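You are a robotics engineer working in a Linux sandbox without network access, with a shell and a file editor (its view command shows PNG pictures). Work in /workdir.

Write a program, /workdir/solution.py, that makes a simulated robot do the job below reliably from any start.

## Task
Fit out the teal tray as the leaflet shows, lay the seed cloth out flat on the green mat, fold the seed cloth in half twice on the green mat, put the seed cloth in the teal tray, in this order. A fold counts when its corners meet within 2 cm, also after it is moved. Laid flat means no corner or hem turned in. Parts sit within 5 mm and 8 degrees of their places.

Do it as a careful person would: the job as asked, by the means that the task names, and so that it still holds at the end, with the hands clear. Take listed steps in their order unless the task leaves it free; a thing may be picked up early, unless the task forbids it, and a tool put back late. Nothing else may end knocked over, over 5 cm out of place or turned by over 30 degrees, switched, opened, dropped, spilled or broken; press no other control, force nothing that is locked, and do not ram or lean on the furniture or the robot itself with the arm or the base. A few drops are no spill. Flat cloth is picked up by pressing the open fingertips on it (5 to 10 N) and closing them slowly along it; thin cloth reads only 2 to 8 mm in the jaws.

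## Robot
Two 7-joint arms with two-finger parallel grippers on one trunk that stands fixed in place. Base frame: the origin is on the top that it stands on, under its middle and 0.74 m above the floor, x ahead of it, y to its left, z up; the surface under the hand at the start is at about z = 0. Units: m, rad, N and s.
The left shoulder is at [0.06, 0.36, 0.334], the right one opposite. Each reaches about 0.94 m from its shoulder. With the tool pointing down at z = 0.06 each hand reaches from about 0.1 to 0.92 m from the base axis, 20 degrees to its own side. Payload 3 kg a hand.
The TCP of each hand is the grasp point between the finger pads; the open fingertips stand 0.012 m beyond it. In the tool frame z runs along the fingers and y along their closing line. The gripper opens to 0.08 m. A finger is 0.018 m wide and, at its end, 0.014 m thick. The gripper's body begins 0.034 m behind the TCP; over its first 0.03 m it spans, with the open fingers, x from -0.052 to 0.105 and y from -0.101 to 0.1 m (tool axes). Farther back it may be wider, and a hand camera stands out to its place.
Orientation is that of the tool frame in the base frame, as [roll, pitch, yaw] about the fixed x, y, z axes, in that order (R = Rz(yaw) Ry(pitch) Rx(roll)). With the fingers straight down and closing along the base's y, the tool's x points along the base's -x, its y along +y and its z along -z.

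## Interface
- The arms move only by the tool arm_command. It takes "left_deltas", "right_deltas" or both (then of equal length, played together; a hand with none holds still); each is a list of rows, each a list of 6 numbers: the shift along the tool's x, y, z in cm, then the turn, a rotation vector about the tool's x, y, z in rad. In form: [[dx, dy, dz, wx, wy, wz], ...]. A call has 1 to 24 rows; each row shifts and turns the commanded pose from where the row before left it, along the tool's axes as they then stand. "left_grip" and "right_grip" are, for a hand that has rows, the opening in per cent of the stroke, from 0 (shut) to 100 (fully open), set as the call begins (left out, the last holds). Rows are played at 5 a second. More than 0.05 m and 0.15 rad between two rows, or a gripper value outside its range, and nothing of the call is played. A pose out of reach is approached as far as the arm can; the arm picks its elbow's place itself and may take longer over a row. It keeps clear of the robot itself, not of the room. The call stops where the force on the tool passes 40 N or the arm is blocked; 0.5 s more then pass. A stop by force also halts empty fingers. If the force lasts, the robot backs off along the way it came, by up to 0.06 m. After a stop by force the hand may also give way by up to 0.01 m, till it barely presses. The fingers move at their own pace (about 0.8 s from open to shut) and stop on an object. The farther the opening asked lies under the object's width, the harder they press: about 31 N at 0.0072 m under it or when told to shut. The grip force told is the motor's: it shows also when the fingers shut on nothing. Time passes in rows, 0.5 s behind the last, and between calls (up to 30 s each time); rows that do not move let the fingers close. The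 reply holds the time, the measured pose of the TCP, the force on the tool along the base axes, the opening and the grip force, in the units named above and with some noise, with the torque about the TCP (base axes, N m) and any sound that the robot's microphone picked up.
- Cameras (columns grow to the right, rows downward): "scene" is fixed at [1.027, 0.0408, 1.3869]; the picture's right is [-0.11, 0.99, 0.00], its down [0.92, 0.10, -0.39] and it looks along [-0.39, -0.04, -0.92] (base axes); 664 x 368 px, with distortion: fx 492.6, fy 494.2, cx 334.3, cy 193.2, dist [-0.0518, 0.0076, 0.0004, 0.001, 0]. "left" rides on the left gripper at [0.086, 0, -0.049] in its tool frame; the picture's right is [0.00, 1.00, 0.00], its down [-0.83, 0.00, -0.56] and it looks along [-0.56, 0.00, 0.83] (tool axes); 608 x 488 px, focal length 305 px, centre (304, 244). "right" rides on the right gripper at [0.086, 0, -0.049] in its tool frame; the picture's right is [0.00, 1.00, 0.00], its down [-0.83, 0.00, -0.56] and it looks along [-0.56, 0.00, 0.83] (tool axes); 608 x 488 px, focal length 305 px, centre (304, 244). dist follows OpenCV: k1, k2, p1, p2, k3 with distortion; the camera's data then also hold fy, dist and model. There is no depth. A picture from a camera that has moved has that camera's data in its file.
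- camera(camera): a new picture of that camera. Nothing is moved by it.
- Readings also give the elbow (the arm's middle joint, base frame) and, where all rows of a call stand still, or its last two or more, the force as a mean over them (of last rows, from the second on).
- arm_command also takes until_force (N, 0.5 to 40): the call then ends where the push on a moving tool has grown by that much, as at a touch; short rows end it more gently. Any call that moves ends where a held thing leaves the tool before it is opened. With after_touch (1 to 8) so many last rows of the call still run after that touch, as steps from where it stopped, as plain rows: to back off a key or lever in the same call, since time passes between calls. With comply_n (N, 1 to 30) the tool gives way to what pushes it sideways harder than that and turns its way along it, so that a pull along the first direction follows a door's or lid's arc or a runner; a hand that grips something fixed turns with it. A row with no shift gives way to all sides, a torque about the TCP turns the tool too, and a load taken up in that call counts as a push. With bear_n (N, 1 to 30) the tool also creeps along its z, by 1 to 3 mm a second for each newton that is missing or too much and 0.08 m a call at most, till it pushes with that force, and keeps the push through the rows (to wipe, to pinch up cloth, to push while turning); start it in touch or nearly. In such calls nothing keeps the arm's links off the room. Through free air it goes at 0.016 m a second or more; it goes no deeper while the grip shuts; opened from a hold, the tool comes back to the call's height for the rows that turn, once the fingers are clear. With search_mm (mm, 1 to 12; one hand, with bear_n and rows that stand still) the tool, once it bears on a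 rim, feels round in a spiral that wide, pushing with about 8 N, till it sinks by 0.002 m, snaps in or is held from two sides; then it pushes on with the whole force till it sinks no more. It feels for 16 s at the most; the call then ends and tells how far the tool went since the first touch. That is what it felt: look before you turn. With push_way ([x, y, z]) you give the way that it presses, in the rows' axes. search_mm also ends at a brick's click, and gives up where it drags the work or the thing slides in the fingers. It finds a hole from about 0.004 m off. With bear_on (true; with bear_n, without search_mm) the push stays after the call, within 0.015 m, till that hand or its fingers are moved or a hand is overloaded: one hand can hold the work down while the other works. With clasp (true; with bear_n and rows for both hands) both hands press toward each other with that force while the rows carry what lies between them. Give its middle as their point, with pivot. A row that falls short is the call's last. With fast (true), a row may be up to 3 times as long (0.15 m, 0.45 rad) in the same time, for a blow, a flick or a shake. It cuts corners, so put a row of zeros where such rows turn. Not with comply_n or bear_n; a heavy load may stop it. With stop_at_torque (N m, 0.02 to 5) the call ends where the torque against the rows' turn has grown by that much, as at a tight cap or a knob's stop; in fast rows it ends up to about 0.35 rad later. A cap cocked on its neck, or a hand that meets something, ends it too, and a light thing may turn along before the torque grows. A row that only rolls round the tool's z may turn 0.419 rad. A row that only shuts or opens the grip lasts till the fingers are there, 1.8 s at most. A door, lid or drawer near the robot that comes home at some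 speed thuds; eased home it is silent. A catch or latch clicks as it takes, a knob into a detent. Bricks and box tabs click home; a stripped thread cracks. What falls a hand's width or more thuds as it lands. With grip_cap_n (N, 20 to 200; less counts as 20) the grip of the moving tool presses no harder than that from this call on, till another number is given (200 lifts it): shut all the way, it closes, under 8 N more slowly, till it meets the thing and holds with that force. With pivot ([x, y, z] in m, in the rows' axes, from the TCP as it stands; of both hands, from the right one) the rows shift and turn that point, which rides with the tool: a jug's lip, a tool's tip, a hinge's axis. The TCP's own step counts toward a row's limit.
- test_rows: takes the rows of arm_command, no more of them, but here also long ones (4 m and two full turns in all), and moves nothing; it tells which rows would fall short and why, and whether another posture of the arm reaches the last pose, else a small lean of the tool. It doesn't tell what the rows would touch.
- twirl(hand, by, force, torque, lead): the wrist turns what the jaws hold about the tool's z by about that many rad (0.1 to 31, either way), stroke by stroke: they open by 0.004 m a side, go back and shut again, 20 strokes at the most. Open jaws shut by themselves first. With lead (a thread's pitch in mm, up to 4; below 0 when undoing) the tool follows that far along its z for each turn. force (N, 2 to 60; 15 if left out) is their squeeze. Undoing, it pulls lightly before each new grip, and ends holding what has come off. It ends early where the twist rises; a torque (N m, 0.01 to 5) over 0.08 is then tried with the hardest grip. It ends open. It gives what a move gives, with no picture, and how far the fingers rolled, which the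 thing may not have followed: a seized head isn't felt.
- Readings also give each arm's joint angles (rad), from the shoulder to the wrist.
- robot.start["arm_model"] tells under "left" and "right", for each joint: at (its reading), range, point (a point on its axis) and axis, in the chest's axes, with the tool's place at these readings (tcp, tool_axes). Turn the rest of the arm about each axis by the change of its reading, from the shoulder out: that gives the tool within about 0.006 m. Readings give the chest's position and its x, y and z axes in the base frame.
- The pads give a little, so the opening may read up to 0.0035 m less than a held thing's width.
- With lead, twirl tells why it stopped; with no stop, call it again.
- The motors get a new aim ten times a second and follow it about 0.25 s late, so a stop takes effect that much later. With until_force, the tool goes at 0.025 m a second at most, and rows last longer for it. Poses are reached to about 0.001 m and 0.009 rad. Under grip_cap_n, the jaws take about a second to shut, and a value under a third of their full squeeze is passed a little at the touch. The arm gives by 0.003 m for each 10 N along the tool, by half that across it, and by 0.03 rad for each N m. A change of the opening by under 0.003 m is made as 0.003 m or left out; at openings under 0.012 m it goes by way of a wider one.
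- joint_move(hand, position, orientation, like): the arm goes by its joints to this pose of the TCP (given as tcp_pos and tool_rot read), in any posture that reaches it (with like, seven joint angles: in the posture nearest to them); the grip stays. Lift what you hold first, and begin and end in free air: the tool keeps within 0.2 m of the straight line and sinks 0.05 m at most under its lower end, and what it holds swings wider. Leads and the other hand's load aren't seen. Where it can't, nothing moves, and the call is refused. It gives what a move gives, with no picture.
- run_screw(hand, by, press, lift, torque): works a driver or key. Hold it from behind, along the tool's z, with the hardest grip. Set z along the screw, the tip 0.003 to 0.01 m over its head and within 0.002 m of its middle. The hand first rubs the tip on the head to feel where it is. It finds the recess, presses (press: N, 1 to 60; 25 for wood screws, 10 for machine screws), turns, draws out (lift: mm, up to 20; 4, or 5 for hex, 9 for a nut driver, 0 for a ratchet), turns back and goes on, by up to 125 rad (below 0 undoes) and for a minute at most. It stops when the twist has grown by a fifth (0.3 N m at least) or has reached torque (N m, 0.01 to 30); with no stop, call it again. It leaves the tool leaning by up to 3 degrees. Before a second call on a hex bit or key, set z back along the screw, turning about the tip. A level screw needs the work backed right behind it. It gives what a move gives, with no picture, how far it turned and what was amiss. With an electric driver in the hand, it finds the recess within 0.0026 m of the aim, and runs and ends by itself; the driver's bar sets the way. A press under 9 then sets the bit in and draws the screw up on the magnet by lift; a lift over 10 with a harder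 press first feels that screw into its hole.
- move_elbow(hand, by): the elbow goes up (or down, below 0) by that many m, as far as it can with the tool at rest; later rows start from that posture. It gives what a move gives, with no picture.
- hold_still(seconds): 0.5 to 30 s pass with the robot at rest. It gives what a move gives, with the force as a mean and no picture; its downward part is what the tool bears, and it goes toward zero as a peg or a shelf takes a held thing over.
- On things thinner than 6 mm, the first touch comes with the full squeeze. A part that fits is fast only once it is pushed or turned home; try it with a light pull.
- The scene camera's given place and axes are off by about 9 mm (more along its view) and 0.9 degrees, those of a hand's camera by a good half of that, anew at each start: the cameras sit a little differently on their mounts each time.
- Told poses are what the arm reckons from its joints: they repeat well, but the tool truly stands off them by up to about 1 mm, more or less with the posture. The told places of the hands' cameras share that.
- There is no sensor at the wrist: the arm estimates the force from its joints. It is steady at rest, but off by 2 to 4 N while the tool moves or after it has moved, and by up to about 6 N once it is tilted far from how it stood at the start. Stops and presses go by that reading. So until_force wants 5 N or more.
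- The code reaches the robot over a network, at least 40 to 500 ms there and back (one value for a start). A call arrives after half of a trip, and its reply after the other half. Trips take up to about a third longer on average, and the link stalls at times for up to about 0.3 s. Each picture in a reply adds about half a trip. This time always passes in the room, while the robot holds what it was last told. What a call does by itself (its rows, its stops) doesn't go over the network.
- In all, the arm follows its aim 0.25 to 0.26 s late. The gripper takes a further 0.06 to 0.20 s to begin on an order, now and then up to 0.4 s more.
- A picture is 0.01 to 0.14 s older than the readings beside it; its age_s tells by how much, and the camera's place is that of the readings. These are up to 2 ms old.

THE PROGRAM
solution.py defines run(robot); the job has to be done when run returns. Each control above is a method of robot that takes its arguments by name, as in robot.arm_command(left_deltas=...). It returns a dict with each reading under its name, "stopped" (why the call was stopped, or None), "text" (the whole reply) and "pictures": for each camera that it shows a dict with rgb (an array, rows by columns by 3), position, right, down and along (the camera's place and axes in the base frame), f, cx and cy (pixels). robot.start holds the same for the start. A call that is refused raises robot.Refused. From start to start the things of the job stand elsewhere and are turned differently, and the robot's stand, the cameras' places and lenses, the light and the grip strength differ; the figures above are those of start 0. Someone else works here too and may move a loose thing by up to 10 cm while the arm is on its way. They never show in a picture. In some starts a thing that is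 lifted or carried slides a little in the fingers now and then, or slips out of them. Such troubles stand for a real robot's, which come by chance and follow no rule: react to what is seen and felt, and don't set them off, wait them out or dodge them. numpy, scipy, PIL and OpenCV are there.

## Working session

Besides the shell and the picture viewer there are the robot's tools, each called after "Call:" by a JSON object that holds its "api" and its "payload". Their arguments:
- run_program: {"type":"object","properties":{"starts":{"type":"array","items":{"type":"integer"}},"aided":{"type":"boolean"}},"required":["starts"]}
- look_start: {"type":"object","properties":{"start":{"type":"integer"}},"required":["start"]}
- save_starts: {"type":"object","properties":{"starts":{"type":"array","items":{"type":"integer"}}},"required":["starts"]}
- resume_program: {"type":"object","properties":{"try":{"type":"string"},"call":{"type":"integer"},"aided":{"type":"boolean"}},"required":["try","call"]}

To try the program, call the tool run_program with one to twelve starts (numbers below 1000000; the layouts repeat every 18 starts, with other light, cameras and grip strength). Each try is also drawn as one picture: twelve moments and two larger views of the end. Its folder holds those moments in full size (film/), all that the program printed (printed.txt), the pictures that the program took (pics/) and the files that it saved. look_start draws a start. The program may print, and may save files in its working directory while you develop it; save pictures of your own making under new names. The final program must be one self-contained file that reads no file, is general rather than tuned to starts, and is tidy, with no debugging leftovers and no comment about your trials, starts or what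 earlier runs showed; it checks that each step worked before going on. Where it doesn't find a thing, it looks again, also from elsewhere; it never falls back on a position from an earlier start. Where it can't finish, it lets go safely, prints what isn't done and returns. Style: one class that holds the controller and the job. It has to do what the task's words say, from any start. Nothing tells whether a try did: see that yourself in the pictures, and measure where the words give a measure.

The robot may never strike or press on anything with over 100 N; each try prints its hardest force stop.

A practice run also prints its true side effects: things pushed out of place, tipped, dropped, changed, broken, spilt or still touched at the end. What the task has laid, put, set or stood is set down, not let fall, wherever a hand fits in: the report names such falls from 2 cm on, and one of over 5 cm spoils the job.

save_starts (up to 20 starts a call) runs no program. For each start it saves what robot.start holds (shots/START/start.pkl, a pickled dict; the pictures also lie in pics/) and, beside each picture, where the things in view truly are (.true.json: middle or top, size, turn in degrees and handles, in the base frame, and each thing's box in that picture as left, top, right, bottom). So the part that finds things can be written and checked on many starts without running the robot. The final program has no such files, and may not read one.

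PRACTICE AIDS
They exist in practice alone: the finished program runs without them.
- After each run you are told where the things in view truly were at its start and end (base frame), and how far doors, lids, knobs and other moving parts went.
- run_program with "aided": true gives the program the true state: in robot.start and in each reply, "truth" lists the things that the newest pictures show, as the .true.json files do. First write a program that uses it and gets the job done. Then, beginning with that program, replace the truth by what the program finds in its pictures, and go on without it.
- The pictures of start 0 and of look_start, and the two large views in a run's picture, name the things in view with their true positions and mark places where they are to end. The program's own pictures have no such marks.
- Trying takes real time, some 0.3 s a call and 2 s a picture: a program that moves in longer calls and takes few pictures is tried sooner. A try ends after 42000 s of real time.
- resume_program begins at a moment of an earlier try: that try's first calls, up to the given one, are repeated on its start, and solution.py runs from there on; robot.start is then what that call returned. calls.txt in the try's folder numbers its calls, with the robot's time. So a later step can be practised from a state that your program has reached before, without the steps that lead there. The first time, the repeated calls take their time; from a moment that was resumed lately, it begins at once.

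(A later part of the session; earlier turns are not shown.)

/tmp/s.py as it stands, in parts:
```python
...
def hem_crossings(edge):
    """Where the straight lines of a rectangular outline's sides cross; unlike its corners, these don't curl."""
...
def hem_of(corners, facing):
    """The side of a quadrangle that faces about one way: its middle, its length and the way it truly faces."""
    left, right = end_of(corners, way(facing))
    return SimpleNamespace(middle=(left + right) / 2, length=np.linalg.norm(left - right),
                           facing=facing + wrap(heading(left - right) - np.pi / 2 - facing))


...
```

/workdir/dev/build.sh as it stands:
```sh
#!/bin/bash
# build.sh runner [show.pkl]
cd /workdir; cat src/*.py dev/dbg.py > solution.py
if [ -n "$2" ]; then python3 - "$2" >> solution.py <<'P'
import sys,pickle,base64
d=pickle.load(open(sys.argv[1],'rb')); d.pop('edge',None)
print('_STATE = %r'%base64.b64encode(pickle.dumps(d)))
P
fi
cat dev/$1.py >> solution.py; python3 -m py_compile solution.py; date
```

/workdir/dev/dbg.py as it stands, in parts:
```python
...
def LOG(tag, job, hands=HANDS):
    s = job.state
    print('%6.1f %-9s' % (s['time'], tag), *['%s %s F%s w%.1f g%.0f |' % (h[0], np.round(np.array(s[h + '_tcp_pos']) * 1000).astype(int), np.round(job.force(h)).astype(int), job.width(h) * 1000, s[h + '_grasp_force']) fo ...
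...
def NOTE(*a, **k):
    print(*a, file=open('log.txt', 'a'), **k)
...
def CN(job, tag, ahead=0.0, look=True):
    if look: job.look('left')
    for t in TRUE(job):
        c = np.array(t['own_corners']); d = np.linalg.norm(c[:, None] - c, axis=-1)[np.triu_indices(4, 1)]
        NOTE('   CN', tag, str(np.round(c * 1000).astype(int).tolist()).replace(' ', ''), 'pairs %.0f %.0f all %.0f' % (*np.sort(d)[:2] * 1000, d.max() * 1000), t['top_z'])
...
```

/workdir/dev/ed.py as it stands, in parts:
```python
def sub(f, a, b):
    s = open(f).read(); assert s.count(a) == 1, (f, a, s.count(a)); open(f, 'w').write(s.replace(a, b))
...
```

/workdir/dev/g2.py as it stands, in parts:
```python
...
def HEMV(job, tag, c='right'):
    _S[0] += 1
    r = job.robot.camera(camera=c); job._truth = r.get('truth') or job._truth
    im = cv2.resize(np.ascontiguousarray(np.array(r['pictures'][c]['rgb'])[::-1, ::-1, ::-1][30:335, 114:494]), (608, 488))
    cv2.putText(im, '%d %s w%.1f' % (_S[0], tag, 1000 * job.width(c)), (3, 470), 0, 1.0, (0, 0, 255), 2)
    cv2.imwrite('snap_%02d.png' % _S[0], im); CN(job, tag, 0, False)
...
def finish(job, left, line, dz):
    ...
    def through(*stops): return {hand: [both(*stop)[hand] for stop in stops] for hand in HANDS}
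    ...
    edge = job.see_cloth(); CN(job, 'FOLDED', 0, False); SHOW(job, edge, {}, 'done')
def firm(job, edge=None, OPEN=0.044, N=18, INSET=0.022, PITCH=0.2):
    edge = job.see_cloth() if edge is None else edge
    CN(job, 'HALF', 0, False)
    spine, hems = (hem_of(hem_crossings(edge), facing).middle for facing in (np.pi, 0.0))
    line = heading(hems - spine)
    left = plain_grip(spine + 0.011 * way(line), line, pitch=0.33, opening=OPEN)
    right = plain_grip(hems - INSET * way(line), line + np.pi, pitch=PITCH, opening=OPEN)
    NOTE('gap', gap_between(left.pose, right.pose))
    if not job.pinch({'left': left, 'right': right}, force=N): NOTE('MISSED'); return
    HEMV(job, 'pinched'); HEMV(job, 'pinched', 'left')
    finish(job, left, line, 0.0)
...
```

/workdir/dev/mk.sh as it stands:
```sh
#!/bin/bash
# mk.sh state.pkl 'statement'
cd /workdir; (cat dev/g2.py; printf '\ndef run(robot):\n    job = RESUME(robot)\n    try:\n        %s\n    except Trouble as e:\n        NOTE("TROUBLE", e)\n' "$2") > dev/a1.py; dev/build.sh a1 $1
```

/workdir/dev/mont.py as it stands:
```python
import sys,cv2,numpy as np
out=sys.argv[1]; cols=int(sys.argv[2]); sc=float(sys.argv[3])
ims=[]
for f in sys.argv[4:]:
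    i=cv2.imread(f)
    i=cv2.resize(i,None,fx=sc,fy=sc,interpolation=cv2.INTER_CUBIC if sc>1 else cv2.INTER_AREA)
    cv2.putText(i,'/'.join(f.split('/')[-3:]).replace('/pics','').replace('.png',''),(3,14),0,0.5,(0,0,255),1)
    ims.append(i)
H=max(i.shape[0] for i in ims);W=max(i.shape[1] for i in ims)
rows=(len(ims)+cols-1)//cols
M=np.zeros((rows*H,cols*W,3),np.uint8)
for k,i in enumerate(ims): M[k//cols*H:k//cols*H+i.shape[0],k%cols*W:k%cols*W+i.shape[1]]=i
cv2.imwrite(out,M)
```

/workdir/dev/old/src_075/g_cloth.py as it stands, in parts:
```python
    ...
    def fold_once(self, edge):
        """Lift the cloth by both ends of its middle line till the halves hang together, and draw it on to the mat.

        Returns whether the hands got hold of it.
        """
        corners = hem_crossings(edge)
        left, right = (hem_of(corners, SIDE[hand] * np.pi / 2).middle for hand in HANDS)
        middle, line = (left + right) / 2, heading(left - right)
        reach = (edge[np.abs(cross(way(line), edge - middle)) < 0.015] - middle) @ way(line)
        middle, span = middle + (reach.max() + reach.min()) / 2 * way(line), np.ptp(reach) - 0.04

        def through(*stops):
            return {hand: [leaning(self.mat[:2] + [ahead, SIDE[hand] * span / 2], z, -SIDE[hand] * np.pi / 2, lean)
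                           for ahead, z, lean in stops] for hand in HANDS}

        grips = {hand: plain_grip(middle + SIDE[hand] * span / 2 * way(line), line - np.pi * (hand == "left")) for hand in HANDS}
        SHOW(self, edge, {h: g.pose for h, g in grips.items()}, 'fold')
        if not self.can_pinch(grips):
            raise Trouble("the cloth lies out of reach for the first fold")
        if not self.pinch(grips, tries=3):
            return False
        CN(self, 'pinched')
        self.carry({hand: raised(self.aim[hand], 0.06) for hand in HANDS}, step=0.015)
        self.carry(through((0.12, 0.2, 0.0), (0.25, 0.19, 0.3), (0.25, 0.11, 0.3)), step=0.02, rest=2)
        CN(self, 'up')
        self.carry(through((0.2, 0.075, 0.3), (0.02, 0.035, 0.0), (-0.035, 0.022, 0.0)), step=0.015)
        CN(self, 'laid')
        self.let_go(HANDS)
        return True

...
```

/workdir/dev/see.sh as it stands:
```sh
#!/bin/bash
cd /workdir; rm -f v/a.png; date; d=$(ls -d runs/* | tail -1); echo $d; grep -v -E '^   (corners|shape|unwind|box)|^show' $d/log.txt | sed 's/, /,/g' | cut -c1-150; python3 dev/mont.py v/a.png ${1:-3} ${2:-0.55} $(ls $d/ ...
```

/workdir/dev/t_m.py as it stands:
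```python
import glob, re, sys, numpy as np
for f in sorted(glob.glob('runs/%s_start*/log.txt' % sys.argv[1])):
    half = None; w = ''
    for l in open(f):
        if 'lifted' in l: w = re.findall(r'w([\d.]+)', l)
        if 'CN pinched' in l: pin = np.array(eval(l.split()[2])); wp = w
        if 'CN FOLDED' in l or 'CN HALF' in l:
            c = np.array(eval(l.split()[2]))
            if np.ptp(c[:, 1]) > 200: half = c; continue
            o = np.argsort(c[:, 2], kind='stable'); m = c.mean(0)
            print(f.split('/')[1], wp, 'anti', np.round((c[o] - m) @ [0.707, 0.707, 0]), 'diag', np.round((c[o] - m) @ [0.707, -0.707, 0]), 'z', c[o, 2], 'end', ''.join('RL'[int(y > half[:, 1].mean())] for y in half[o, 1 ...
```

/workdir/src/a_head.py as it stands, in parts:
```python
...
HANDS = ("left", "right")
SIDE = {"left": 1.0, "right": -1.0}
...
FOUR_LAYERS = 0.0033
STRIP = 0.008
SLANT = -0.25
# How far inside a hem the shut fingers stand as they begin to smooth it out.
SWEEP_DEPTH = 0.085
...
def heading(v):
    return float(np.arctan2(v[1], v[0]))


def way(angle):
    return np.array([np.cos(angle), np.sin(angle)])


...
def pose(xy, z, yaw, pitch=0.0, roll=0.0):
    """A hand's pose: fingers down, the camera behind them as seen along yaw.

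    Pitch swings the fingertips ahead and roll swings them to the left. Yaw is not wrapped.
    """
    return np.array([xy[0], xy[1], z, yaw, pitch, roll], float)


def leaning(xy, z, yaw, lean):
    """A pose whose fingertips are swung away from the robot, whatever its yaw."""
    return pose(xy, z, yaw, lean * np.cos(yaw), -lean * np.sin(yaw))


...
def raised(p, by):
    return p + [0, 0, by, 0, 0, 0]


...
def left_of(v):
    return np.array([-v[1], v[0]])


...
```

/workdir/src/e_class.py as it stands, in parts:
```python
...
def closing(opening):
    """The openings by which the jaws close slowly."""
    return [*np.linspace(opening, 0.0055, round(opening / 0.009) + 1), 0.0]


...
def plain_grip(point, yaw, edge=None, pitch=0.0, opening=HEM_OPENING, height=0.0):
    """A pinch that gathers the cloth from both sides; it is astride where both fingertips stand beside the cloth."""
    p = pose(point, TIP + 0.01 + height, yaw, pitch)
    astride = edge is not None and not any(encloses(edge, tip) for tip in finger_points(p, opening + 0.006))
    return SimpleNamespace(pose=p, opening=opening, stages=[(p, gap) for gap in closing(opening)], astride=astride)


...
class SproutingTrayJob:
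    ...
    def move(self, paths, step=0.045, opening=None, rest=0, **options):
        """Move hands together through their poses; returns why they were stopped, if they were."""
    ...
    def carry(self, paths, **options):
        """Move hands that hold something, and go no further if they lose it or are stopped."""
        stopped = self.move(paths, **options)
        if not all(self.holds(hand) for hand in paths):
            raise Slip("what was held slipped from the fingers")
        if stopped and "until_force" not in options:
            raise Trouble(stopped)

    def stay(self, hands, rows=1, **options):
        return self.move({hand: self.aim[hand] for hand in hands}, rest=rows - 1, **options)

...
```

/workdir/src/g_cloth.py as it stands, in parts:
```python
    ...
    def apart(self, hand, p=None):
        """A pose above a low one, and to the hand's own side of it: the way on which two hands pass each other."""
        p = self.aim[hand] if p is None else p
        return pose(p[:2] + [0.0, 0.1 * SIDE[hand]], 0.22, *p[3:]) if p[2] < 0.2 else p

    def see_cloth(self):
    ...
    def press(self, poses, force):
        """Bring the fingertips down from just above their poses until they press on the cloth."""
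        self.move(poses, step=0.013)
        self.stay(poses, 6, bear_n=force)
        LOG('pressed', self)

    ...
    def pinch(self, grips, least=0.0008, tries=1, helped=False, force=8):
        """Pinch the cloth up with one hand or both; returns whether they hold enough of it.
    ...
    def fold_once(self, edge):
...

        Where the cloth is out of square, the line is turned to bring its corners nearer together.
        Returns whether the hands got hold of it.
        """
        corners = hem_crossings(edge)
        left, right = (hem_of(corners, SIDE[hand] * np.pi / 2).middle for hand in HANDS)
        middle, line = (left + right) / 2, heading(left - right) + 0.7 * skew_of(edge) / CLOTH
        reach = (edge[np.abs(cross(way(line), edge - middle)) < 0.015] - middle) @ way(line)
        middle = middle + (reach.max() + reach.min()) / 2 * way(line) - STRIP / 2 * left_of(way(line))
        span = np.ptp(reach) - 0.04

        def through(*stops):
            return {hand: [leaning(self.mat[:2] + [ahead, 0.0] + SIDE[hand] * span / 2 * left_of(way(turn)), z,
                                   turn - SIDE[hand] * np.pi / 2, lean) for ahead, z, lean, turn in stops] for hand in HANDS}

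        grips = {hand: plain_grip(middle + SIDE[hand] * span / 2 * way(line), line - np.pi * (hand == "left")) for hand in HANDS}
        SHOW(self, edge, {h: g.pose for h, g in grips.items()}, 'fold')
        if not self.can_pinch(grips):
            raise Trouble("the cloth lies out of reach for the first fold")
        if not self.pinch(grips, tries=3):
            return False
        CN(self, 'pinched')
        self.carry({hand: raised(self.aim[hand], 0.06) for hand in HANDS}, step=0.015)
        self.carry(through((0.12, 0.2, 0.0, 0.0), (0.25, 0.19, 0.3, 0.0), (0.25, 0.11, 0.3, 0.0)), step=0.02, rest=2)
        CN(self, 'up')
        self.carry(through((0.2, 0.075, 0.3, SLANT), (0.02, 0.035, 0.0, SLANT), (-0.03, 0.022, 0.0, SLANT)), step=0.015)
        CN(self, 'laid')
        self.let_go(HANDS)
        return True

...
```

```bash
cd /workdir && cat src/d_cloth_vision.py; for s in 0 1 3 8 14; do echo start $s; grep -E 'CN (turned|laid|FOLDED|taken|near|stowed|END)' runs/077_start$s/log.txt | tail -8 | sed 's/, /,/g' | cut -c1-120; done
```

```text
# ---------------------------------------------------------------- the cloth

def pale_mask(rgb, bright):
    """Cream cloth and paper, as against the grey table, the mat, wood and the tray."""
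    red, blue = chroma(rgb, 1.0)
    return ((cv2.GaussianBlur(rgb[..., 0], (0, 0), 1.0) > bright) | (blue - red > 0.07)) & (blue - red < 0.34) & (red < 0.08)


def locate_leaflet(views, mat):
    """The line of the leaflet's foot, as its outward normal and its distance along that, or None."""
    grid = table_grid(mat[:2] + [-0.36, -0.26], mat[:2] + [-0.08, 0.26], 0.002)
    falls = []
    for view in views:
        light = hide_fingers(view, np.log(cv2.GaussianBlur(view.rgb[..., 0], (0, 0), 1.0) + 4))
        light = sample(light, project(view, at(grid, 0.0)), np.nan)
        falls.append(np.clip((light[:-4] - light[4:]) / 0.15, -1, 1))
    fall = np.nan_to_num(np.fmin.reduce(falls))
    points = grid[2:-2]
    off_mat_edge = np.abs((points - mat[:2]) @ way(mat[2]) + mat[3] / 2) > 0.007
    points, fall = points[(fall > 0.3) & off_mat_edge], fall[(fall > 0.3) & off_mat_edge]
    lines = []
    for angle in np.radians(np.arange(-35, 35.1, 0.5)):
        votes = np.convolve(np.histogram(points @ way(angle), 250, (0.1, 0.6), weights=fall)[0], np.ones(4), "same")
        lines.append((votes.max(), angle, 0.104 + 0.002 * votes.argmax()))
    votes, angle, depth = max(lines)
    return SimpleNamespace(normal=way(angle), depth=depth) if votes > 200 else None


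def cloth_outline(views, mat, leaflet):
    """The outline of the cloth on the table, anticlockwise in 2 mm steps, or None."""
    grid = table_grid(mat[:2] - [0.26, 0.32], mat[:2] + [0.22, 0.32], 0.001)
    on_mat = np.abs((grid - mat[:2]) @ turned(mat[2])[:2, :2]).max(-1) < mat[3] / 2 - 0.003
    maps = []
    for view in views:
        pixels = project(view, at(grid, 0.002))
        smooth = cv2.GaussianBlur(view.rgb, (0, 0), 0.7)
        redness = hide_fingers(view, (smooth[..., 0] + 4) / (smooth[..., 1] + 4))
        over_mat = np.clip((sample(redness, pixels, np.nan) - 0.80) / 0.24, 0, 1)
        light = np.median(np.append(sample(smooth[..., 0], pixels)[on_mat & (over_mat > 0.9)], 255.0))
        over_table = sample(hide_fingers(view, pale_mask(view.rgb, 0.88 * light)), pixels, np.nan)
        maps.append(np.where(on_mat, over_mat, over_table))
    maps = np.array(maps)
    cloth = (np.nan_to_num(maps, nan=1.0).min(0) > 0.5) & np.isfinite(maps).any(0)
    if leaflet is not None:
        cloth &= grid @ leaflet.normal > leaflet.depth + 0.004
    cloth = cv2.morphologyEx(cloth.astype(np.uint8), cv2.MORPH_CLOSE, np.ones((3, 3)))
    cloth = cv2.morphologyEx(cloth, cv2.MORPH_OPEN, np.ones((4, 4)), anchor=(1, 1))
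    count, labels = cv2.connectedComponents(cloth)
    if count < 2:
        return None
    return evened(contour_of(labels == 1 + np.bincount(labels[on_mat], minlength=count)[1:].argmax(), grid))


def outline_in_tray(view, tray):
    """The outline of the cloth as far as it lies over the tray, or None."""
    grid = table_grid(tray[:2] - 0.16, tray[:2] + 0.16, 0.001)
    red, blue = chroma(view.rgb, 0.8)
    pale = sample(hide_fingers(view, (blue - red > -0.2) & (blue - red < 0.45)), project(view, at(grid, 0.022))) > 0.5
    pale &= covered(grid - tray[:2], tray[3], TRAY - 0.004, 0.001) > 0.5
    return evened(contour_of(cv2.morphologyEx(pale.astype(np.uint8), cv2.MORPH_OPEN, np.ones((9, 9))), grid))


def evened(edge):
    """A contour made smooth and anticlockwise, in 2 mm steps, or None if it is too small for the cloth."""
    if edge is None or abs(area_of(edge)) < 0.002:
        return None
    edge = edge if area_of(edge) > 0 else edge[::-1]
    edge = np.mean([np.roll(edge, k, 0) for k in (-1, 0, 1)], 0)
    run = np.append(0, np.cumsum(np.linalg.norm(np.roll(edge, -1, 0) - edge, axis=1)))
    steps = np.linspace(0, run[-1], round(run[-1] / 0.002), endpoint=False)
    return np.column_stack([np.interp(steps, run, np.append(edge[:, k], edge[0, k])) for k in (0, 1)])


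def inner_angles(edge, span):
    ahead, behind = np.roll(edge, -span, 0) - edge, np.roll(edge, span, 0) - edge
    return np.degrees(np.arctan2(cross(ahead, behind), (ahead * behind).sum(1)) % (2 * np.pi))


def cloth_tips(edge):
    """The outline's pointed places, each with how much it looks like a free corner of the cloth."""
    fine, coarse = inner_angles(edge, 8), inner_angles(edge, 17)
    mean = 0.6 * fine + 0.4 * coarse
    lowest = np.min([np.roll(mean, k) for k in range(-9, 10)], 0)
    tips = []
    for k in np.flatnonzero((mean <= lowest) & (mean < 158)):
        inward = unit(unit(edge[(k + 14) % len(edge)] - edge[k]) + unit(edge[k - 14] - edge[k]))
        square = np.exp(-((fine[k] - 96) / 16) ** 2 - ((coarse[k] - 92) / 13) ** 2)
        sharp = 0.45 / (1 + np.exp((min(fine[k], coarse[k]) - 100) / 8))
        tips.append(SimpleNamespace(index=k, point=edge[k], inward=inward, angle=mean[k],
                                    corner=max(square, sharp, 0.03)))
    return tips


def hem_between(edge, a, b):
    """How far the outline strays from the straight line between two of its tips."""
    if (b.index - a.index) % len(edge) > len(edge) / 2:
        a, b = b, a
    part = np.roll(edge, -a.index, 0)[:(b.index - a.index) % len(edge) + 1]
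    return np.abs(cross(unit(b.point - a.point), part - a.point)).max()


def four_corners(edge):
    """The corners of a roughly rectangular outline, anticlockwise."""
    turn = np.radians(cv2.minAreaRect(edge.astype(np.float32))[2])
    return np.array([edge[np.argmax(edge @ way(turn + (k + 0.5) * np.pi / 2))] for k in range(4)])


def hem_crossings(edge):
    """Where the straight lines of a rectangular outline's sides cross; unlike its corners, these don't curl."""
    corners, lines = four_corners(edge), []
    for a, b in zip(corners, np.roll(corners, -1, 0)):
        off = edge - (a + b) / 2
        side = edge[(np.abs(off @ unit(b - a)) < 0.42 * np.linalg.norm(b - a)) & (np.abs(cross(unit(b - a), off)) < 0.025)]
        *along, x, y = cv2.fitLine(1000 * np.vstack([a, side, b]).astype(np.float32), cv2.DIST_HUBER, 0, 0.01, 0.001).ravel()
        lines.append([*left_of(along), left_of(along) @ [x, y] / 1000])
    pairs = np.stack([np.roll(lines, 1, 0), lines], 1)
    return np.linalg.solve(pairs[..., :2], pairs[..., 2:])[..., 0]


def shape_of(edge):
    """An outline as a quadrangle: its corners, their angles, its sides and the deepest dent in each."""
    corners = four_corners(edge)
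    places = [np.argmin(np.linalg.norm(edge - corner, axis=1)) for corner in corners]
    sides = np.roll(corners, -1, 0) - corners
    dents = []
    for place, following, side in zip(places, np.roll(places, -1), sides):
        part = np.roll(edge, -place, 0)[:(following - place) % len(edge) + 1]
        depths = cross(unit(side), part - part[0])
        dents.append((depths.max(), part[depths.argmax()]))
    return SimpleNamespace(corners=corners, angles=inner_angles(edge, 8)[places], sides=sides,
                           lengths=np.linalg.norm(sides, axis=1), dents=dents, area=area_of(edge) / CLOTH ** 2)


def is_open(shape):
    return shape.area > 0.82 and shape.lengths.min() > CLOTH - 0.075 and max(depth for depth, _ in shape.dents) < 0.04


def lies_flat(shape):
    return (shape.area > 0.97 and shape.lengths.min() > CLOTH - 0.019 and shape.angles.max() < 122
            and max(depth for depth, _ in shape.dents) < 0.009)


def is_folded(edge, folds):
    """Whether an outline is that of the cloth folded squarely in half, once or twice."""
    sides = np.sort(cv2.minAreaRect(1000 * edge.astype(np.float32))[1]) / 1000
    excess = sides - CLOTH / np.array([2, folds])
    NOTE('   box', np.round(sides * 1000), round(area_of(edge) / sides.prod(), 3))
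    return -0.014 < excess.min() and excess.max() < 0.005 + 0.013 * folds and area_of(edge) > (0.97 - 0.025 * folds) * sides.prod()


def flaws_of(shape):
    """Where an open cloth falls short of its square: the points that its hems should reach, each with the way out."""
    flaws = []
    for k, (corner, side, length, (depth, dent)) in enumerate(zip(shape.corners, shape.sides, shape.lengths, shape.dents)):
        along, lack = unit(side), min(CLOTH - length, 0.02)
        inward = left_of(along)
        if shape.angles[k] > 114:
            outward = unit(unit(shape.sides[k - 1]) - along)
            flaws.append((0, corner + 0.012 * outward, outward))
        if lack > 0.01:
            flaws += [(1, corner + 0.018 * inward - lack * along, -along), (1, corner + side + 0.018 * inward + lack * along, along)]
        if depth > 0.007:
            flaws.append((2, dent - depth * inward, -inward))
    return [flaw[1:] for flaw in sorted(flaws, key=lambda flaw: (flaw[0], flaw[2][0]))]


def end_of(corners, direction):
    """The two corners that lie farthest in a direction, the left one first."""
    pair = corners[np.argsort(corners @ direction)[2:]]
    return pair[np.argsort(-pair @ left_of(direction))]


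def hem_of(corners, facing):
    """The side of a quadrangle that faces about one way: its middle, its length and the way it truly faces."""
    left, right = end_of(corners, way(facing))
    return SimpleNamespace(middle=(left + right) / 2, length=np.linalg.norm(left - right),
                           facing=facing + wrap(heading(left - right) - np.pi / 2 - facing))


def skew_of(edge):
    """How far the front hem of a flat cloth lies to the left of its rear hem."""
    front, left, rear, right = (hem_of(hem_crossings(edge), k * np.pi / 2).middle for k in range(4))
    return (front - rear) @ unit(left - right)


def encloses(edge, point):
    return cv2.pointPolygonTest(edge.astype(np.float32), (float(point[0]), float(point[1])), False) >= 0


def chord(edge, point, direction):
    """How far the cloth reaches from a point of its outline, up to 6 cm."""
    return next((d for d in np.arange(0.008, 0.06, 0.002) if not encloses(edge, point + d * direction)), 0.06)


def pair_worth(edge, a, b, held):
    """How much stretching the cloth between two tips promises, given where it was last let go.

    The best is two neighbouring corners. Next come the two ends of a long roll, which are opposite
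    corners and let the other two hang out, and then a corner and a far point of its hem. The tip
    that trailed last is a corner, and the line to it from a single held point a diagonal.
    """
    span = np.linalg.norm(a.point - b.point)
    if span > 1.15 * CLOTH and area_of(edge) < 0.5 * CLOTH ** 2 and len(held) < 2:
        return 1.0
    if not 0.13 < span < 1.07 * CLOTH:
        return 0.0
    corner, was_held, aside = [a.corner, b.corner], [False, False], 1.0
    if len(held):
        away = np.linalg.norm(edge - held[0], axis=1) if len(held) == 1 else np.abs(cross(unit(held[0] - held[1]), edge - held[1]))
        for k, tip in enumerate((a, b)):
            trailing = np.clip(1 - (away.max() - away[tip.index]) / 0.06, 0, 1)
            was_held[k] = away[tip.index] < 0.045
            corner[k] = 0.6 * corner[k] if was_held[k] else max(corner[k], 0.9 * trailing * (tip.angle < 125))
        if len(held) == 1:
            axis = unit(edge[away.argmax()] - held[0])
            aside = np.clip(max(abs(cross(axis, tip.point - held[0])) for tip in (a, b)) / 0.08, 0.1, 1)
    straight = np.exp(-(hem_between(edge, a, b) / 0.018) ** 2)
    neighbours = corner[0] * corner[1] * np.exp(-((span - CLOTH) / 0.05) ** 2)
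    worth = min(span / CLOTH, 1) * (0.25 + max(corner)) * (0.55 + 0.45 * straight) + neighbours + 0.3 * min(corner)
    return worth * aside * (0.3 if all(was_held) else 1.0)
start 0
   CN FOLDED [[613,-148,6],[613,-153,3],[615,164,1],[614,167,2]] pairs 3 6 all 320 0.009
   CN turned [[622,-86,51],[642,-66,31],[649,-70,30],[649,-70,35]] pairs 5 8 all 38 0.192
   CN laid [[602,-86,3],[624,-75,5],[624,-77,6],[622,-77,8]] pairs 2 3 all 25 0.045
   CN FOLDED [[603,-85,3],[624,-74,5],[624,-76,7],[623,-77,8]] pairs 2 3 all 24 0.017
   CN taken [[600,-78,3],[620,-67,5],[621,-69,7],[618,-69,8]] pairs 3 3 all 23 0.042
   CN near [[552,2,3],[573,-9,4],[572,-10,6],[570,-8,8]] pairs 2 3 all 24 0.079
   CN stowed [[575,238,6],[588,250,15],[589,249,17],[585,250,18]] pairs 2 4 all 21 0.084
   CN END [[575,238,6],[589,250,12],[590,249,14],[585,250,15]] pairs 2 5 all 20 0.05
start 1
   CN FOLDED [[615,-153,1],[615,163,1],[614,167,9],[612,-142,3]] pairs 9 12 all 320 0.013
   CN turned [[631,-42,9],[623,-66,31],[641,-64,30],[632,-53,37]] pairs 16 17 all 34 0.193
   CN laid [[639,-64,3],[617,-85,3],[618,-87,13],[616,-78,3]] pairs 7 10 all 33 0.043
   CN FOLDED [[639,-64,3],[618,-84,2],[619,-86,13],[616,-77,3]] pairs 7 11 all 31 0.017
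   CN taken [[635,-53,2],[614,-75,2],[616,-78,9],[612,-69,2]] pairs 6 8 all 32 0.041
   CN near [[580,-12,2],[551,-5,2],[550,-8,10],[555,0,2]] pairs 6 9 all 31 0.076
   CN stowed [[613,258,8],[588,243,12],[590,243,22],[586,244,10]] pairs 3 10 all 31 0.081
   CN END [[613,258,8],[588,243,12],[590,243,22],[586,244,10]] pairs 3 10 all 31 0.032
start 3
   CN FOLDED [[613,-154,7],[614,-150,1],[614,162,1],[616,159,3]] pairs 4 7 all 316 0.011
   CN turned [[607,-65,36],[625,-59,30],[634,-54,12],[644,-64,33]] pairs 20 20 all 38 0.19
   CN laid [[614,-81,1],[616,-79,8],[636,-65,1],[624,-72,4]] pairs 8 11 all 27 0.041
   CN FOLDED [[614,-80,1],[616,-79,8],[636,-65,1],[624,-71,6]] pairs 7 11 all 27 0.018
   CN taken [[612,-73,1],[613,-72,7],[633,-56,1],[618,-62,5]] pairs 6 11 all 27 0.046
   CN near [[544,-11,1],[547,-12,7],[570,-20,1],[558,-11,4]] pairs 7 11 all 28 0.082
   CN stowed [[583,231,5],[585,237,14],[611,248,5],[598,249,9]] pairs 11 14 all 33 0.086
   CN END [[583,231,5],[586,237,15],[611,248,5],[598,250,10]] pairs 12 14 all 33 0.039
start 8
   CN FOLDED [[614,-150,2],[615,159,3],[614,165,1],[613,-152,1]] pairs 2 6 all 317 0.01
   CN turned [[610,-73,38],[643,-80,52],[632,-70,27],[631,-68,30]] pairs 4 23 all 37 0.191
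   CN laid [[615,-76,1],[604,-84,8],[622,-76,4],[621,-75,3]] pairs 2 6 all 20 0.044
   CN FOLDED [[616,-75,1],[605,-83,8],[623,-76,4],[622,-74,3]] pairs 2 6 all 20 0.02
   CN taken [[615,-70,1],[606,-76,7],[622,-70,4],[621,-69,3]] pairs 2 6 all 17 0.042
   CN near [[554,-7,1],[545,-3,7],[559,-13,4],[559,-11,3]] pairs 2 7 all 17 0.076
   CN stowed [[588,239,5],[582,243,11],[595,242,7],[593,240,6]] pairs 3 5 all 14 0.081
   CN END [[588,239,5],[582,244,11],[595,243,7],[593,241,6]] pairs 3 5 all 14 0.045
start 14
   CN FOLDED [[613,-153,2],[615,-148,1],[613,168,1],[614,164,2]] pairs 4 5 all 321 0.009
   CN turned [[622,-72,34],[636,-71,28],[630,-59,13],[642,-76,35]] pairs 10 15 all 30 0.189
   CN laid [[613,-86,2],[618,-86,8],[635,-73,1],[622,-81,7]] pairs 6 8 all 26 0.045
   CN FOLDED [[613,-85,2],[618,-86,8],[635,-73,1],[623,-80,7]] pairs 8 8 all 25 0.018
   CN taken [[611,-79,1],[615,-78,8],[632,-65,1],[619,-71,7]] pairs 8 8 all 25 0.042
   CN near [[539,-18,1],[543,-22,7],[563,-27,1],[551,-20,6]] pairs 8 8 all 26 0.077
   CN stowed [[561,229,6],[563,233,13],[581,242,5],[568,241,10]] pairs 8 10 all 24 0.083
   CN END [[561,229,6],[563,233,13],[581,242,5],[568,241,11]] pairs 8 10 all 24 0.043
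```

```bash
cd /workdir && grep -n -E 'pressed|pinch |lifted|CN (pinched|up|laid)' runs/077_start14/log.txt | tail -22 | sed 's/, /,/g' | cut -c1-140; echo; for f in runs/077_start*/log.txt runs/055_start*/log.txt; do grep 'CN FOLDED' $f | awk '{ if ($8>200) print $3, $5, $6}' ; done
```

```text
76: 282.5 pressed   l [471   5  16] F[-1  0  5] w43.6 g0 | r [ 460 -375  300] F[1 1 1] w79.9 g0 |  rt582
77: 290.8 pinch     l [469   5  16] F[ 0  3 13] w5.6 g5 | r [ 460 -375  300] F[1 1 1] w79.9 g0 |  rt606
78: 291.9 lifted    l [468   6  27] F[-1  0  0] w5.4 g5 | r [ 460 -375  300] F[1 1 1] w79.9 g0 |  rt609
79: 301.6 pressed   l [469   5  45] F[ 0 -1 -1] w5.4 g5 | r [587   6  17] F[ 2 -1  4] w70.0 g0 |  rt632
80: 310.1 pinch     l [469   5  45] F[ 0 -1 -1] w5.4 g5 | r [589   5  18] F[2 0 2] w14.8 g2 | stopped in row 2 (right hand): the held thing 
81: 311.7 lifted    l [469   5  45] F[ 0 -1 -1] w5.4 g4 | r [588   5  32] F[2 0 0] w4.0 g34 |  rt662
82:   CN pinched [[614,-119,2],[615,-117,1],[608,139,1],[609,129,3]] pairs 2 10 all 258 0.049
85:   CN laid [[613,-86,2],[618,-86,8],[635,-73,1],[622,-81,7]] pairs 6 8 all 26 0.045
95: 371.8 pinch     l [480  59  14] F[-1  0  1] w3.2 g33 | r [ 459 -376  300] F[1 1 0] w79.9 g0 |  rt777
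96: 372.8 lifted    l [480  59  28] F[-1  0  1] w3.2 g33 | r [ 459 -376  300] F[1 1 0] w79.9 g0 |  rt781
111: 412.9 pressed   l [553 292  28] F[ 0 -1  0] w43.7 g0 | r [ 460 -376  300] F[ 0 -1  0] w79.9 g0 |  rt845
112: 419.4 pinch     l [554 292  21] F[2 1 7] w0.0 g22 | r [ 460 -376  300] F[0 0 0] w79.9 g0 |  rt864
113: 420.4 lifted    l [552 292  32] F[ 0 -1  1] w0.0 g22 | r [ 460 -376  300] F[ 0 -1  0] w79.9 g0 |  rt867
115: 443.4 pressed   l [534 292  30] F[-1  0  1] w43.9 g0 | r [ 460 -375  300] F[2 1 0] w79.9 g0 |  rt881
116: 450.3 pinch     l [533 293  21] F[-1  0  0] w0.0 g26 | r [ 460 -375  300] F[2 1 0] w79.9 g0 |  rt889
117: 451.4 lifted    l [532 292  37] F[-1 -1  1] w0.0 g26 | r [ 460 -375  300] F[1 1 0] w79.9 g0 |  rt891
119: 474.0 pressed   l [513 294  27] F[0 0 0] w43.9 g0 | r [ 460 -375  300] F[1 0 0] w79.9 g0 |  rt904
120: 481.5 pinch     l [513 294  20] F[0 0 6] w0.0 g20 | r [ 460 -375  300] F[1 0 0] w79.9 g0 |  rt925
121: 482.6 lifted    l [511 295  31] F[-1  1  1] w0.0 g20 | r [ 460 -375  300] F[1 0 0] w79.9 g0 |  rt929
123: 505.4 pressed   l [493 295  31] F[0 0 1] w43.6 g0 | r [ 460 -375  300] F[1 1 0] w79.9 g0 |  rt943
124: 511.9 pinch     l [494 296  21] F[ 1 -1  3] w0.0 g24 | r [ 460 -375  300] F[1 1 0] w79.9 g0 |  rt952
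125: 512.9 lifted    l [494 296  36] F[-1 -1  0] w0.0 g24 | r [ 460 -375  300] F[1 1 0] w79.9 g0 |  rt955

[[613,-148,6],[613,-153,3],[615,164,1],[614,167,2]] 3 6
[[615,-153,1],[615,163,1],[614,167,9],[612,-142,3]] 9 12
[[616,215,5],[616,214,3],[615,-104,1],[616,-100,6]] 2 6
[[614,159,1],[616,155,5],[595,-161,6],[613,-154,2]] 6 20
[[613,-153,2],[615,-148,1],[613,168,1],[614,164,2]] 4 5
[[616,-97,10],[614,214,3],[615,212,1],[616,-104,1]] 3 11
[[614,213,8],[616,-97,2],[615,-104,1],[614,211,6]] 3 7
[[613,-154,7],[614,-150,1],[614,162,1],[616,159,3]] 4 7
[[616,-105,3],[616,-99,4],[613,215,3],[613,213,1]] 3 6
[[615,66,1],[616,66,3],[614,-251,14],[611,-245,10]] 2 8
[[616,60,8],[614,-252,3],[616,-253,1],[616,63,3]] 3 6
[[612,162,7],[611,162,8],[614,-146,7],[614,-149,1]] 1 7
[[614,-251,2],[615,-245,7],[613,66,4],[614,64,1]] 4 8
[[614,-150,2],[615,159,3],[614,165,1],[613,-152,1]] 2 6
[[612,-157,6],[615,-151,5],[614,163,1],[613,155,3]] 7 8
[[615,-108,1],[614,206,9],[614,209,11],[617,-100,3]] 4 8
[[615,61,6],[613,-250,3],[613,-256,1],[613,57,5]] 5 6
[[615,-102,7],[615,210,5],[614,216,4],[614,-102,1]] 6 6
[[613,-103,5],[612,205,7],[611,219,1],[615,-99,1]] 6 15
[[614,-254,1],[616,-244,5],[615,68,2],[614,63,1]] 5 11
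[[613,68,1],[613,62,3],[615,-251,7],[615,-250,1]] 6 6
[[615,-148,18],[613,-151,8],[616,166,1],[617,159,6]] 9 11
[[613,-156,6],[615,162,1],[616,166,9],[616,-148,5]] 9 9
```

```bash
cd /workdir && cat > dev/t_f1.py <<'E'
import glob, re, sys, numpy as np
for f in sorted(sum([glob.glob('runs/%s_start*/log.txt' % a) for a in sys.argv[1:]], [])):
    flat = None
    for l in open(f):
        if l.startswith('   corners'): c = np.array(eval(l[11:l.index('sides')]))
        if l.startswith('show') and 'fold' in l and np.ptp(c[:,0]) > 250: flat = c; P = None
        if flat is not None and ' pressed ' in l: P = np.array([[int(v) for v in m.split()] for m in re.findall(r'[lr] \[([-\d ]+)\]', l)])
        if flat is not None and ' lifted ' in l: w = re.findall(r'w([\d.]+)', l)
        if flat is not None and ('CN FOLDED' in l or 'CN HALF' in l):
            h = np.array(eval(l.split()[2])); out = []
            for k, idx in enumerate((np.argsort(flat[:,1])[2:], np.argsort(flat[:,1])[:2])):
                a, b = sorted(idx, key=lambda i: flat[i,0]); u = (flat[b]-flat[a])[:2]; u = u/np.linalg.norm(u)
                out.append('pinch %+.1f -> B-T %+d' % ((P[k,:2]-(flat[a]+flat[b])[:2]/2)@u, h[a,0]-h[b,0]))
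            print(f.split('/')[1], w, *out); flat = None
E
python3 dev/t_f1.py 077 055 098
```

```text
055_start0 ['2.9', '2.8'] pinch -0.6 -> B-T +1 pinch -3.2 -> B-T +3
055_start10 ['2.4', '2.9'] pinch +1.5 -> B-T +0 pinch -1.0 -> B-T -2
055_start12 ['2.4', '2.8'] pinch +0.7 -> B-T -2 pinch -2.6 -> B-T +0
055_start17 ['2.4', '2.4'] pinch -3.5 -> B-T -1 pinch -5.1 -> B-T -1
055_start4 ['2.4', '2.9'] pinch -4.8 -> B-T -1 pinch -2.3 -> B-T +2
055_start5 ['2.4', '2.4'] pinch -5.8 -> B-T -1 pinch -5.7 -> B-T -2
055_start7 ['2.7', '2.3'] pinch -5.4 -> B-T +0 pinch -5.7 -> B-T +0
055_start8 ['2.7', '2.3'] pinch -3.8 -> B-T -1 pinch +1.8 -> B-T -2
055_start9 ['2.3', '2.3'] pinch -3.7 -> B-T -1 pinch +2.4 -> B-T -3
077_start0 ['2.4', '2.4'] pinch -2.7 -> B-T +1 pinch +1.8 -> B-T +0
077_start1 ['2.3', '2.7'] pinch -5.0 -> B-T +1 pinch -2.1 -> B-T +3
077_start11 ['2.4', '2.7'] pinch -0.6 -> B-T +0 pinch -3.3 -> B-T -1
077_start13 ['2.3', '2.1'] pinch -4.5 -> B-T -2 pinch +2.0 -> B-T +18
077_start14 ['2.3', '2.3'] pinch -4.1 -> B-T -1 pinch -4.8 -> B-T +2
077_start2 ['2.5', '2.5'] pinch -1.6 -> B-T +1 pinch +0.4 -> B-T +0
077_start2 ['2.5', '2.5'] pinch -1.3 -> B-T +0 pinch -2.8 -> B-T -1
077_start3 ['2.6', '2.3'] pinch +0.6 -> B-T -2 pinch -3.0 -> B-T +1
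077_start4 ['2.4', '1.9'] pinch -4.3 -> B-T +0 pinch +0.9 -> B-T +0
077_start5 ['2.4', '2.4'] pinch -0.6 -> B-T -1 pinch -7.7 -> B-T -3
077_start5 ['2.4', '2.4'] pinch -2.4 -> B-T +0 pinch -2.7 -> B-T +2
077_start6 ['2.5', '2.5'] pinch +1.0 -> B-T +1 pinch -3.7 -> B-T +0
077_start7 ['2.3', '2.3'] pinch -0.0 -> B-T +1 pinch +3.6 -> B-T -1
077_start8 ['2.5', '2.3'] pinch -4.0 -> B-T -1 pinch -0.2 -> B-T -1
098_start14 ['2.3', '2.3'] pinch -0.1 -> B-T +0 pinch -0.7 -> B-T +5
```

```bash
cd /workdir && ls dev/old; cat dev/old/g2_094.py | sed -n '25,200p' | cut -c1-220
```

```text
e1.py
e2.py
e3.py
e4.py
fold2_arch.py
g2_089.py
g2_092.py
g2_094.py
g2_gather.py
src_041
src_050
src_051
src_052
src_054
src_061
src_074
src_075
stow_s2.py
x1.py
x2.py
x3.py
x4.py
x5.py
x6.py
x7.py
x8.py
x9.py
y1.py
z1.py
z2.py
z3.py
z4.py
z5.py
z6.py
z_lib.py
        line = [job.aim[h]]
        for p in path: line += list(np.linspace(line[-1], p, 4)[1:])
        rows[h + '_deltas'] = [job.row(a, b) for a, b in zip(line, line[1:])]
    r = job.robot.test_rows(**rows)
    return r['text']
def finish(job, left, line, dz):
    span = np.linalg.norm((job.aim["left"] - job.aim["right"])[:2])
    middle, turn = left.pose[:2] + span / 2 * way(line), line + np.pi / 2
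    def both(point, z, yaw, pitch, lean=0.0, lying=0.0):
        poses = {hand: leaning(point + SIDE[hand] * span / 2 * left_of(way(yaw)), z, yaw - SIDE[hand] * np.pi / 2, lean) + [0, 0, 0, 0, pitch, 0] for hand in HANDS}
        poses["left"][:3] += dz * np.array([-lying, 0.0, 1 - lying])
        return poses
    def through(*stops): return {hand: [both(*stop)[hand] for stop in stops] for hand in HANDS}
    def ahead(by): return job.mat[:2] + [by, 0.0]
    job.carry(through((middle, 0.1, turn, 0.4), (middle, 0.17, turn, 0.4)), step=0.015, rest=1)
    job.carry(through(*((middle + k * (ahead(0.12) - middle), 0.17, (1 - k) * turn, 0.4) for k in np.linspace(0, 1, 9)[1:])), step=0.02, rest=3)
    FULL(job, 'turned', 'right')
    job.carry(through((ahead(0.25), 0.17, 0.0, 0.33, 0.3), (ahead(0.25), 0.095, 0.0, 0.33, 0.3)), step=0.02, rest=2)
    job.carry(through((ahead(0.2), 0.065, 0.0, 0.33, 0.3, 0.3), (ahead(0.04), 0.035, 0.0, 0.33, 0.2, 0.8), (ahead(-0.015), 0.026, 0.0, 0.33, 0.15, 1.0)), step=0.015)
    CN(job, 'laid'); job.let_go(HANDS)
    edge = job.see_cloth(); CN(job, 'FOLDED', 0, False); SHOW(job, edge, {}, 'done')
def ratchet(job, edge=None, OPEN=0.041, H=0.07, INSET=0.02, G0=0.03, G1=0.064, ZC=0.021):
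    edge = job.see_cloth() if edge is None else edge
    CN(job, 'HALF', 0, False)
    spine, hems = (hem_of(hem_crossings(edge), facing).middle for facing in (np.pi, 0.0))
    line = heading(hems - spine)
    left = plain_grip(spine + 0.011 * way(line), line, pitch=0.33)
    right = plain_grip(hems - INSET * way(line), line + np.pi, pitch=0.25, opening=OPEN)
    def R(z): return {'right': pose(right.pose, z, *right.pose[3:])}
    if not job.pinch({'left': left, 'right': right}): NOTE('MISSED'); return
    CN(job, 'top')
    job.carry({'left': pose(left.pose, H - 0.005, line, 0.4), **R(H)}, step=0.01, rest=1); HEMV(job, 'ridge')
    job.stay(['right'], 2, opening=0.06); HEMV(job, 'open')
    job.move(R(0.024), step=0.01)
    for gap in (0.045, G0): job.stay(['right'], 1, opening=gap)
    job.stay(['right'], 8, bear_n=6); HEMV(job, 'down'); LOG('pressed', job, ['right'])
    for gap in np.linspace(G0, G1, 4)[1:]: job.stay(['right'], 2, opening=gap, bear_n=6)
    job.move(R(ZC), rest=1); HEMV(job, 'spread')
    for gap in closing(G1)[1:]: job.stay(['right'], 1, opening=gap)
    HEMV(job, 'pinched')
    finish(job, left, line, 0.005)
def forces(job, cases):
    m = job.mat[:2]
    def C(): job.look('right'); return np.array(TRUE(job)[0]['own_corners'])[:, 1] * 1000
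    job.move({'left': job.rest_pose('left')})
    for dy, N, OPEN, step in cases:
        g = plain_grip(np.array([0.593, m[1] + dy]), np.pi, pitch=0.0, opening=OPEN)
        job.move({'right': [raised(g.pose, 0.1), raised(g.pose, 0.02)]}, opening=OPEN, rest=1); a = C()
        job.press({'right': g.pose}, N); LOG('N%d' % N, job, ['right'])
        for gap in [*np.arange(OPEN - step, 0.005, -step), 0.0]: job.stay(['right'], 2, opening=gap, bear_n=N)
        LOG('shut', job, ['right']); d = C() - a
        NOTE('  excess top %.0f bottom %.0f' % (d[0] - d[3], d[1] - d[2]), d.round())
        job.move({'right': raised(job.aim['right'], 0.012)}, rest=1); HEMV(job, 'N%d' % N)
        job.let_go(['right'])
```

```bash
cd /workdir && cat dev/ed.py && python3 - <<'E'
import sys; sys.path.insert(0,'dev')
from ed import *
sub(A, "STRIP = 0.008\nSLANT = -0.25\n", "")
sub(G, " - STRIP / 2 * left_of(way(line))", "")
sub(G, """            return {hand: [leaning(self.mat[:2] + [ahead, 0.0] + SIDE[hand] * span / 2 * left_of(way(turn)), z,
                                   turn - SIDE[hand] * np.pi / 2, lean) for ahead, z, lean, turn in stops] for hand in HANDS}
""", """            return {hand: [leaning(self.mat[:2] + [ahead, SIDE[hand] * span / 2], z, -SIDE[hand] * np.pi / 2, lean)
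                           for ahead, z, lean in stops] for hand in HANDS}
""")
sub(G, "through((0.12, 0.2, 0.0, 0.0), (0.25, 0.19, 0.3, 0.0), (0.25, 0.11, 0.3, 0.0))", "through((0.12, 0.2, 0.0), (0.25, 0.19, 0.3), (0.25, 0.11, 0.3))")
sub(G, "through((0.2, 0.075, 0.3, SLANT), (0.02, 0.035, 0.0, SLANT), (-0.03, 0.022, 0.0, SLANT))", "through((0.2, 0.075, 0.3), (0.02, 0.035, 0.0), (-0.03, 0.022, 0.0))")
s = open('dev/g2.py').read()
s = s[:s.index('def firm')] + '''def arch(job, edge=None, OPEN=0.06, N=20, INSET=0.025, H=0.045, P1=0.42):
    edge = job.see_cloth() if edge is None else edge
    CN(job, 'HALF', 0, False)
    spine, hems = (hem_of(hem_crossings(edge), facing).middle for facing in (np.pi, 0.0))
    line = heading(hems - spine)
    left = plain_grip(spine + 0.011 * way(line), line, pitch=0.3)
    right = plain_grip(hems - INSET * way(line), line + np.pi, pitch=0.32, opening=OPEN, height=0.002)
    if not job.pinch({'left': left}, tries=3): NOTE('MISSED'); return
    job.carry({'left': pose(left.pose, H, line, P1)}, step=0.015, rest=1)
    job.move({'right': [job.apart('right', right.pose), raised(right.pose, 0.12)]}, opening=OPEN)
    job.move({'right': raised(right.pose, 0.025)}, rest=1); HEMV(job, 'arch')
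    job.press({'right': right.pose}, N); HEMV(job, 'pressed')
    for k, gap in enumerate(closing(OPEN)[1:]):
        job.move({'right': pose(right.pose, job.aim['right'][2], *right.pose[3:])}, step=0.0112, rest=1, bear_n=N, opening=gap); LOG('gap', job, ['right'])
        if k % 2: HEMV(job, 'closing')
    job.stay(['right'], 2, opening=0.0); job.move({'right': raised(job.aim['right'], 0.015)}, rest=1); LOG('lifted', job)
    HEMV(job, 'pinched')
    finish(job, left, line, (OPEN + 0.008 - left.opening) / 2)
'''
open('dev/g2.py','w').write(s)
E
dev/mk.sh runs/077_start14/show_10.pkl 'arch(job)'
```

```text
def sub(f, a, b):
    s = open(f).read(); assert s.count(a) == 1, (f, a, s.count(a)); open(f, 'w').write(s.replace(a, b))
def between(f, a, b, new):
    s = open(f).read(); assert s.count(a) == 1, (f, a, s.count(a)); i = s.index(a); j = len(s) if b is None else s.index(b, i + 1)
    open(f, 'w').write(s[:i] + new + s[j:])
A, B, C, D, E, F, G = ['/workdir/src/' + n + '.py' for n in ('a_head', 'b_vision', 'c_parts_vision', 'd_cloth_vision', 'e_class', 'f_parts', 'g_cloth')]
DBG = '/workdir/dev/dbg.py'
H = '/workdir/src/h_job.py'
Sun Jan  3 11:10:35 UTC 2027
```

Call:
{"api": "resume_program", "payload": {"try": "077_start14", "call": 159, "aided": true}}

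```text
start 14: the program ran to its end; ended at 347 s after 51 calls; force stops 0; side effects: none; picture: runs/099_start14/film.png
truly, at the start (base frame, m): teal tray middle [0.507, 0.321, 0.016], turned 87.0 degrees; bamboo lath middle [0.511, -0.497, 0.011], turned 165.0 degrees; bamboo lath middle [0.546, -0.349, 0.022], turned 88.0 degrees; bamboo lath middle [0.548, -0.295, 0.022], turned 88.0 degrees; bamboo lath middle [0.549, -0.241, 0.022], turned 88.0 degrees; seed cloth middle [0.446, 0.018, 0.025], its own corners [[0.547, 0.01, 0.008], [0.459, 0.01, 0.001], [0.386, 0.028, 0.001], [0.476, -0.001, 0.039]], 16% lying open; green mat top [0.51, 0.005, 0.0], turned 90.0 degrees; teal tray top [0.514, 0.321, 0.016], turned 87.0 degrees; parts board middle [0.517, -0.321, 0.014], turned 88.0 degrees; leaflet middle [0.194, -0.019, 0.133], turned 93.0 degrees
truly, at the end (base frame, m): teal tray middle [0.507, 0.321, 0.016], turned 87.0 degrees; bamboo lath middle [0.511, -0.497, 0.011], turned 165.0 degrees; bamboo lath middle [0.546, -0.349, 0.022], turned 88.0 degrees; bamboo lath middle [0.548, -0.295, 0.022], turned 88.0 degrees; bamboo lath middle [0.549, -0.241, 0.022], turned 88.0 degrees; white seed label middle [0.379, -0.286, 0.049], turned 88.0 degrees; seed cloth middle [0.546, -0.003, 0.004], its own corners [[0.607, -0.085, 0.001], [0.617, -0.08, 0.006], [0.631, -0.071, 0.001], [0.618, -0.077, 0.006]], 27% lying open; green mat top [0.51, 0.005, 0.0], turned 90.0 degrees; teal tray top [0.514, 0.321, 0.016], turned 87.0 degrees; parts board middle [0.517, -0.321, 0.014], turned 88.0 degrees; leaflet middle [0.194, -0.019, 0.133], turned 93.0 degrees
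```

```bash
cd /workdir && dev/see.sh 4 0.6; python3 dev/t_m.py 099
```

```text
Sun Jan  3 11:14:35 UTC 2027
runs/099_start14
   CN HALF [[613,-153,2],[615,-148,1],[613,168,1],[614,164,2]] pairs 4 5 all 321 0.009
 285.4 pressed   l [472   5  17] F[-1  0  5] w43.6 g0 | r [ 460 -376  300] F[2 0 0] w79.9 g0 |  rt13
 293.3 pinch     l [468   5  16] F[-2  1 12] w3.6 g33 | r [ 460 -376  300] F[2 0 0] w79.9 g0 |  rt38
 295.4 lifted    l [468   6  28] F[-1  0  0] w3.4 g33 | r [ 460 -376  300] F[2 0 0] w79.9 g0 |  rt47
   CN arch [[594,-144,2],[597,-140,1],[592,158,1],[594,154,3]] pairs 5 5 all 302 0.049
 305.5 pressed   l [468   5  45] F[-1  1 -2] w3.4 g33 | r [587   6  16] F[ 0 -3 15] w59.9 g0 |  rt79
   CN pressed [[594,-142,2],[597,-139,1],[592,158,1],[594,154,3]] pairs 4 5 all 300 0.049
 307.4 gap       r [588   8  17] F[-2 -1 22] w50.6 g1 |  rt85
 308.5 gap       r [589   7  16] F[-4  0 24] w43.0 g2 |  rt89
   CN closing [[599,-134,2],[601,-131,1],[596,151,1],[597,146,2]] pairs 4 5 all 285 0.049
 309.9 gap       r [590   5  17] F[-2  0 23] w34.7 g2 |  rt93
 311.2 gap       r [590   4  17] F[ 2  1 21] w27.7 g2 |  rt97
   CN closing [[603,-128,2],[605,-125,1],[605,140,1],[606,135,2]] pairs 4 5 all 268 0.049
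 312.6 gap       r [590   5  17] F[ 4  0 20] w21.4 g0 |  rt103
 314.2 gap       r [590   6  17] F[ 3 -1 20] w13.3 g6 |  rt108
   CN closing [[613,-114,2],[611,-116,1],[609,134,1],[610,129,2]] pairs 3 5 all 250 0.049
 316.3 gap       r [589   5  18] F[1 1 1] w5.8 g1 | stopped in row 2 (right hand): the held thing left the tool; the commanded pose is now the measure
 317.4 gap       r [589   5  17] F[-1 -3 19] w4.0 g33 |  rt120
   CN closing [[613,-116,2],[611,-118,1],[608,138,1],[609,128,3]] pairs 3 10 all 256 0.049
 319.9 SHORT right [ 5.890e-01  5.000e-03  3.200e-02  3.142e+00  3.160e-01 -3.000e-03] off 9 [ 0.62  0.87 -0.06  1.54  0.26  1.02 -2.74] [0.3029,-0.19
 319.9 lifted    l [468   5  45] F[-1  1 -1] w3.4 g33 | r [586   5  23] F[ 2  1 -1] w4.0 g33 |  rt130
   CN pinched [[613,-116,2],[611,-118,1],[608,138,1],[609,128,3]] pairs 3 10 all 256 0.049
   CN turned [[626,-76,38],[638,-73,30],[632,-63,15],[641,-74,36]] pairs 7 15 all 27 0.187
   CN laid [[607,-85,1],[616,-80,6],[631,-71,1],[618,-77,6]] pairs 4 11 all 28 0.043
   CN FOLDED [[607,-85,1],[617,-80,6],[631,-71,1],[618,-77,6]] pairs 3 12 all 28 0.018
099_start14 ['3.4', '4.0'] anti [-13.  14.  -2.   1.] diag [-3.  4.  0. -1.] z [1 1 6 6] end RLRL drawn in [37 30 30 36]
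```

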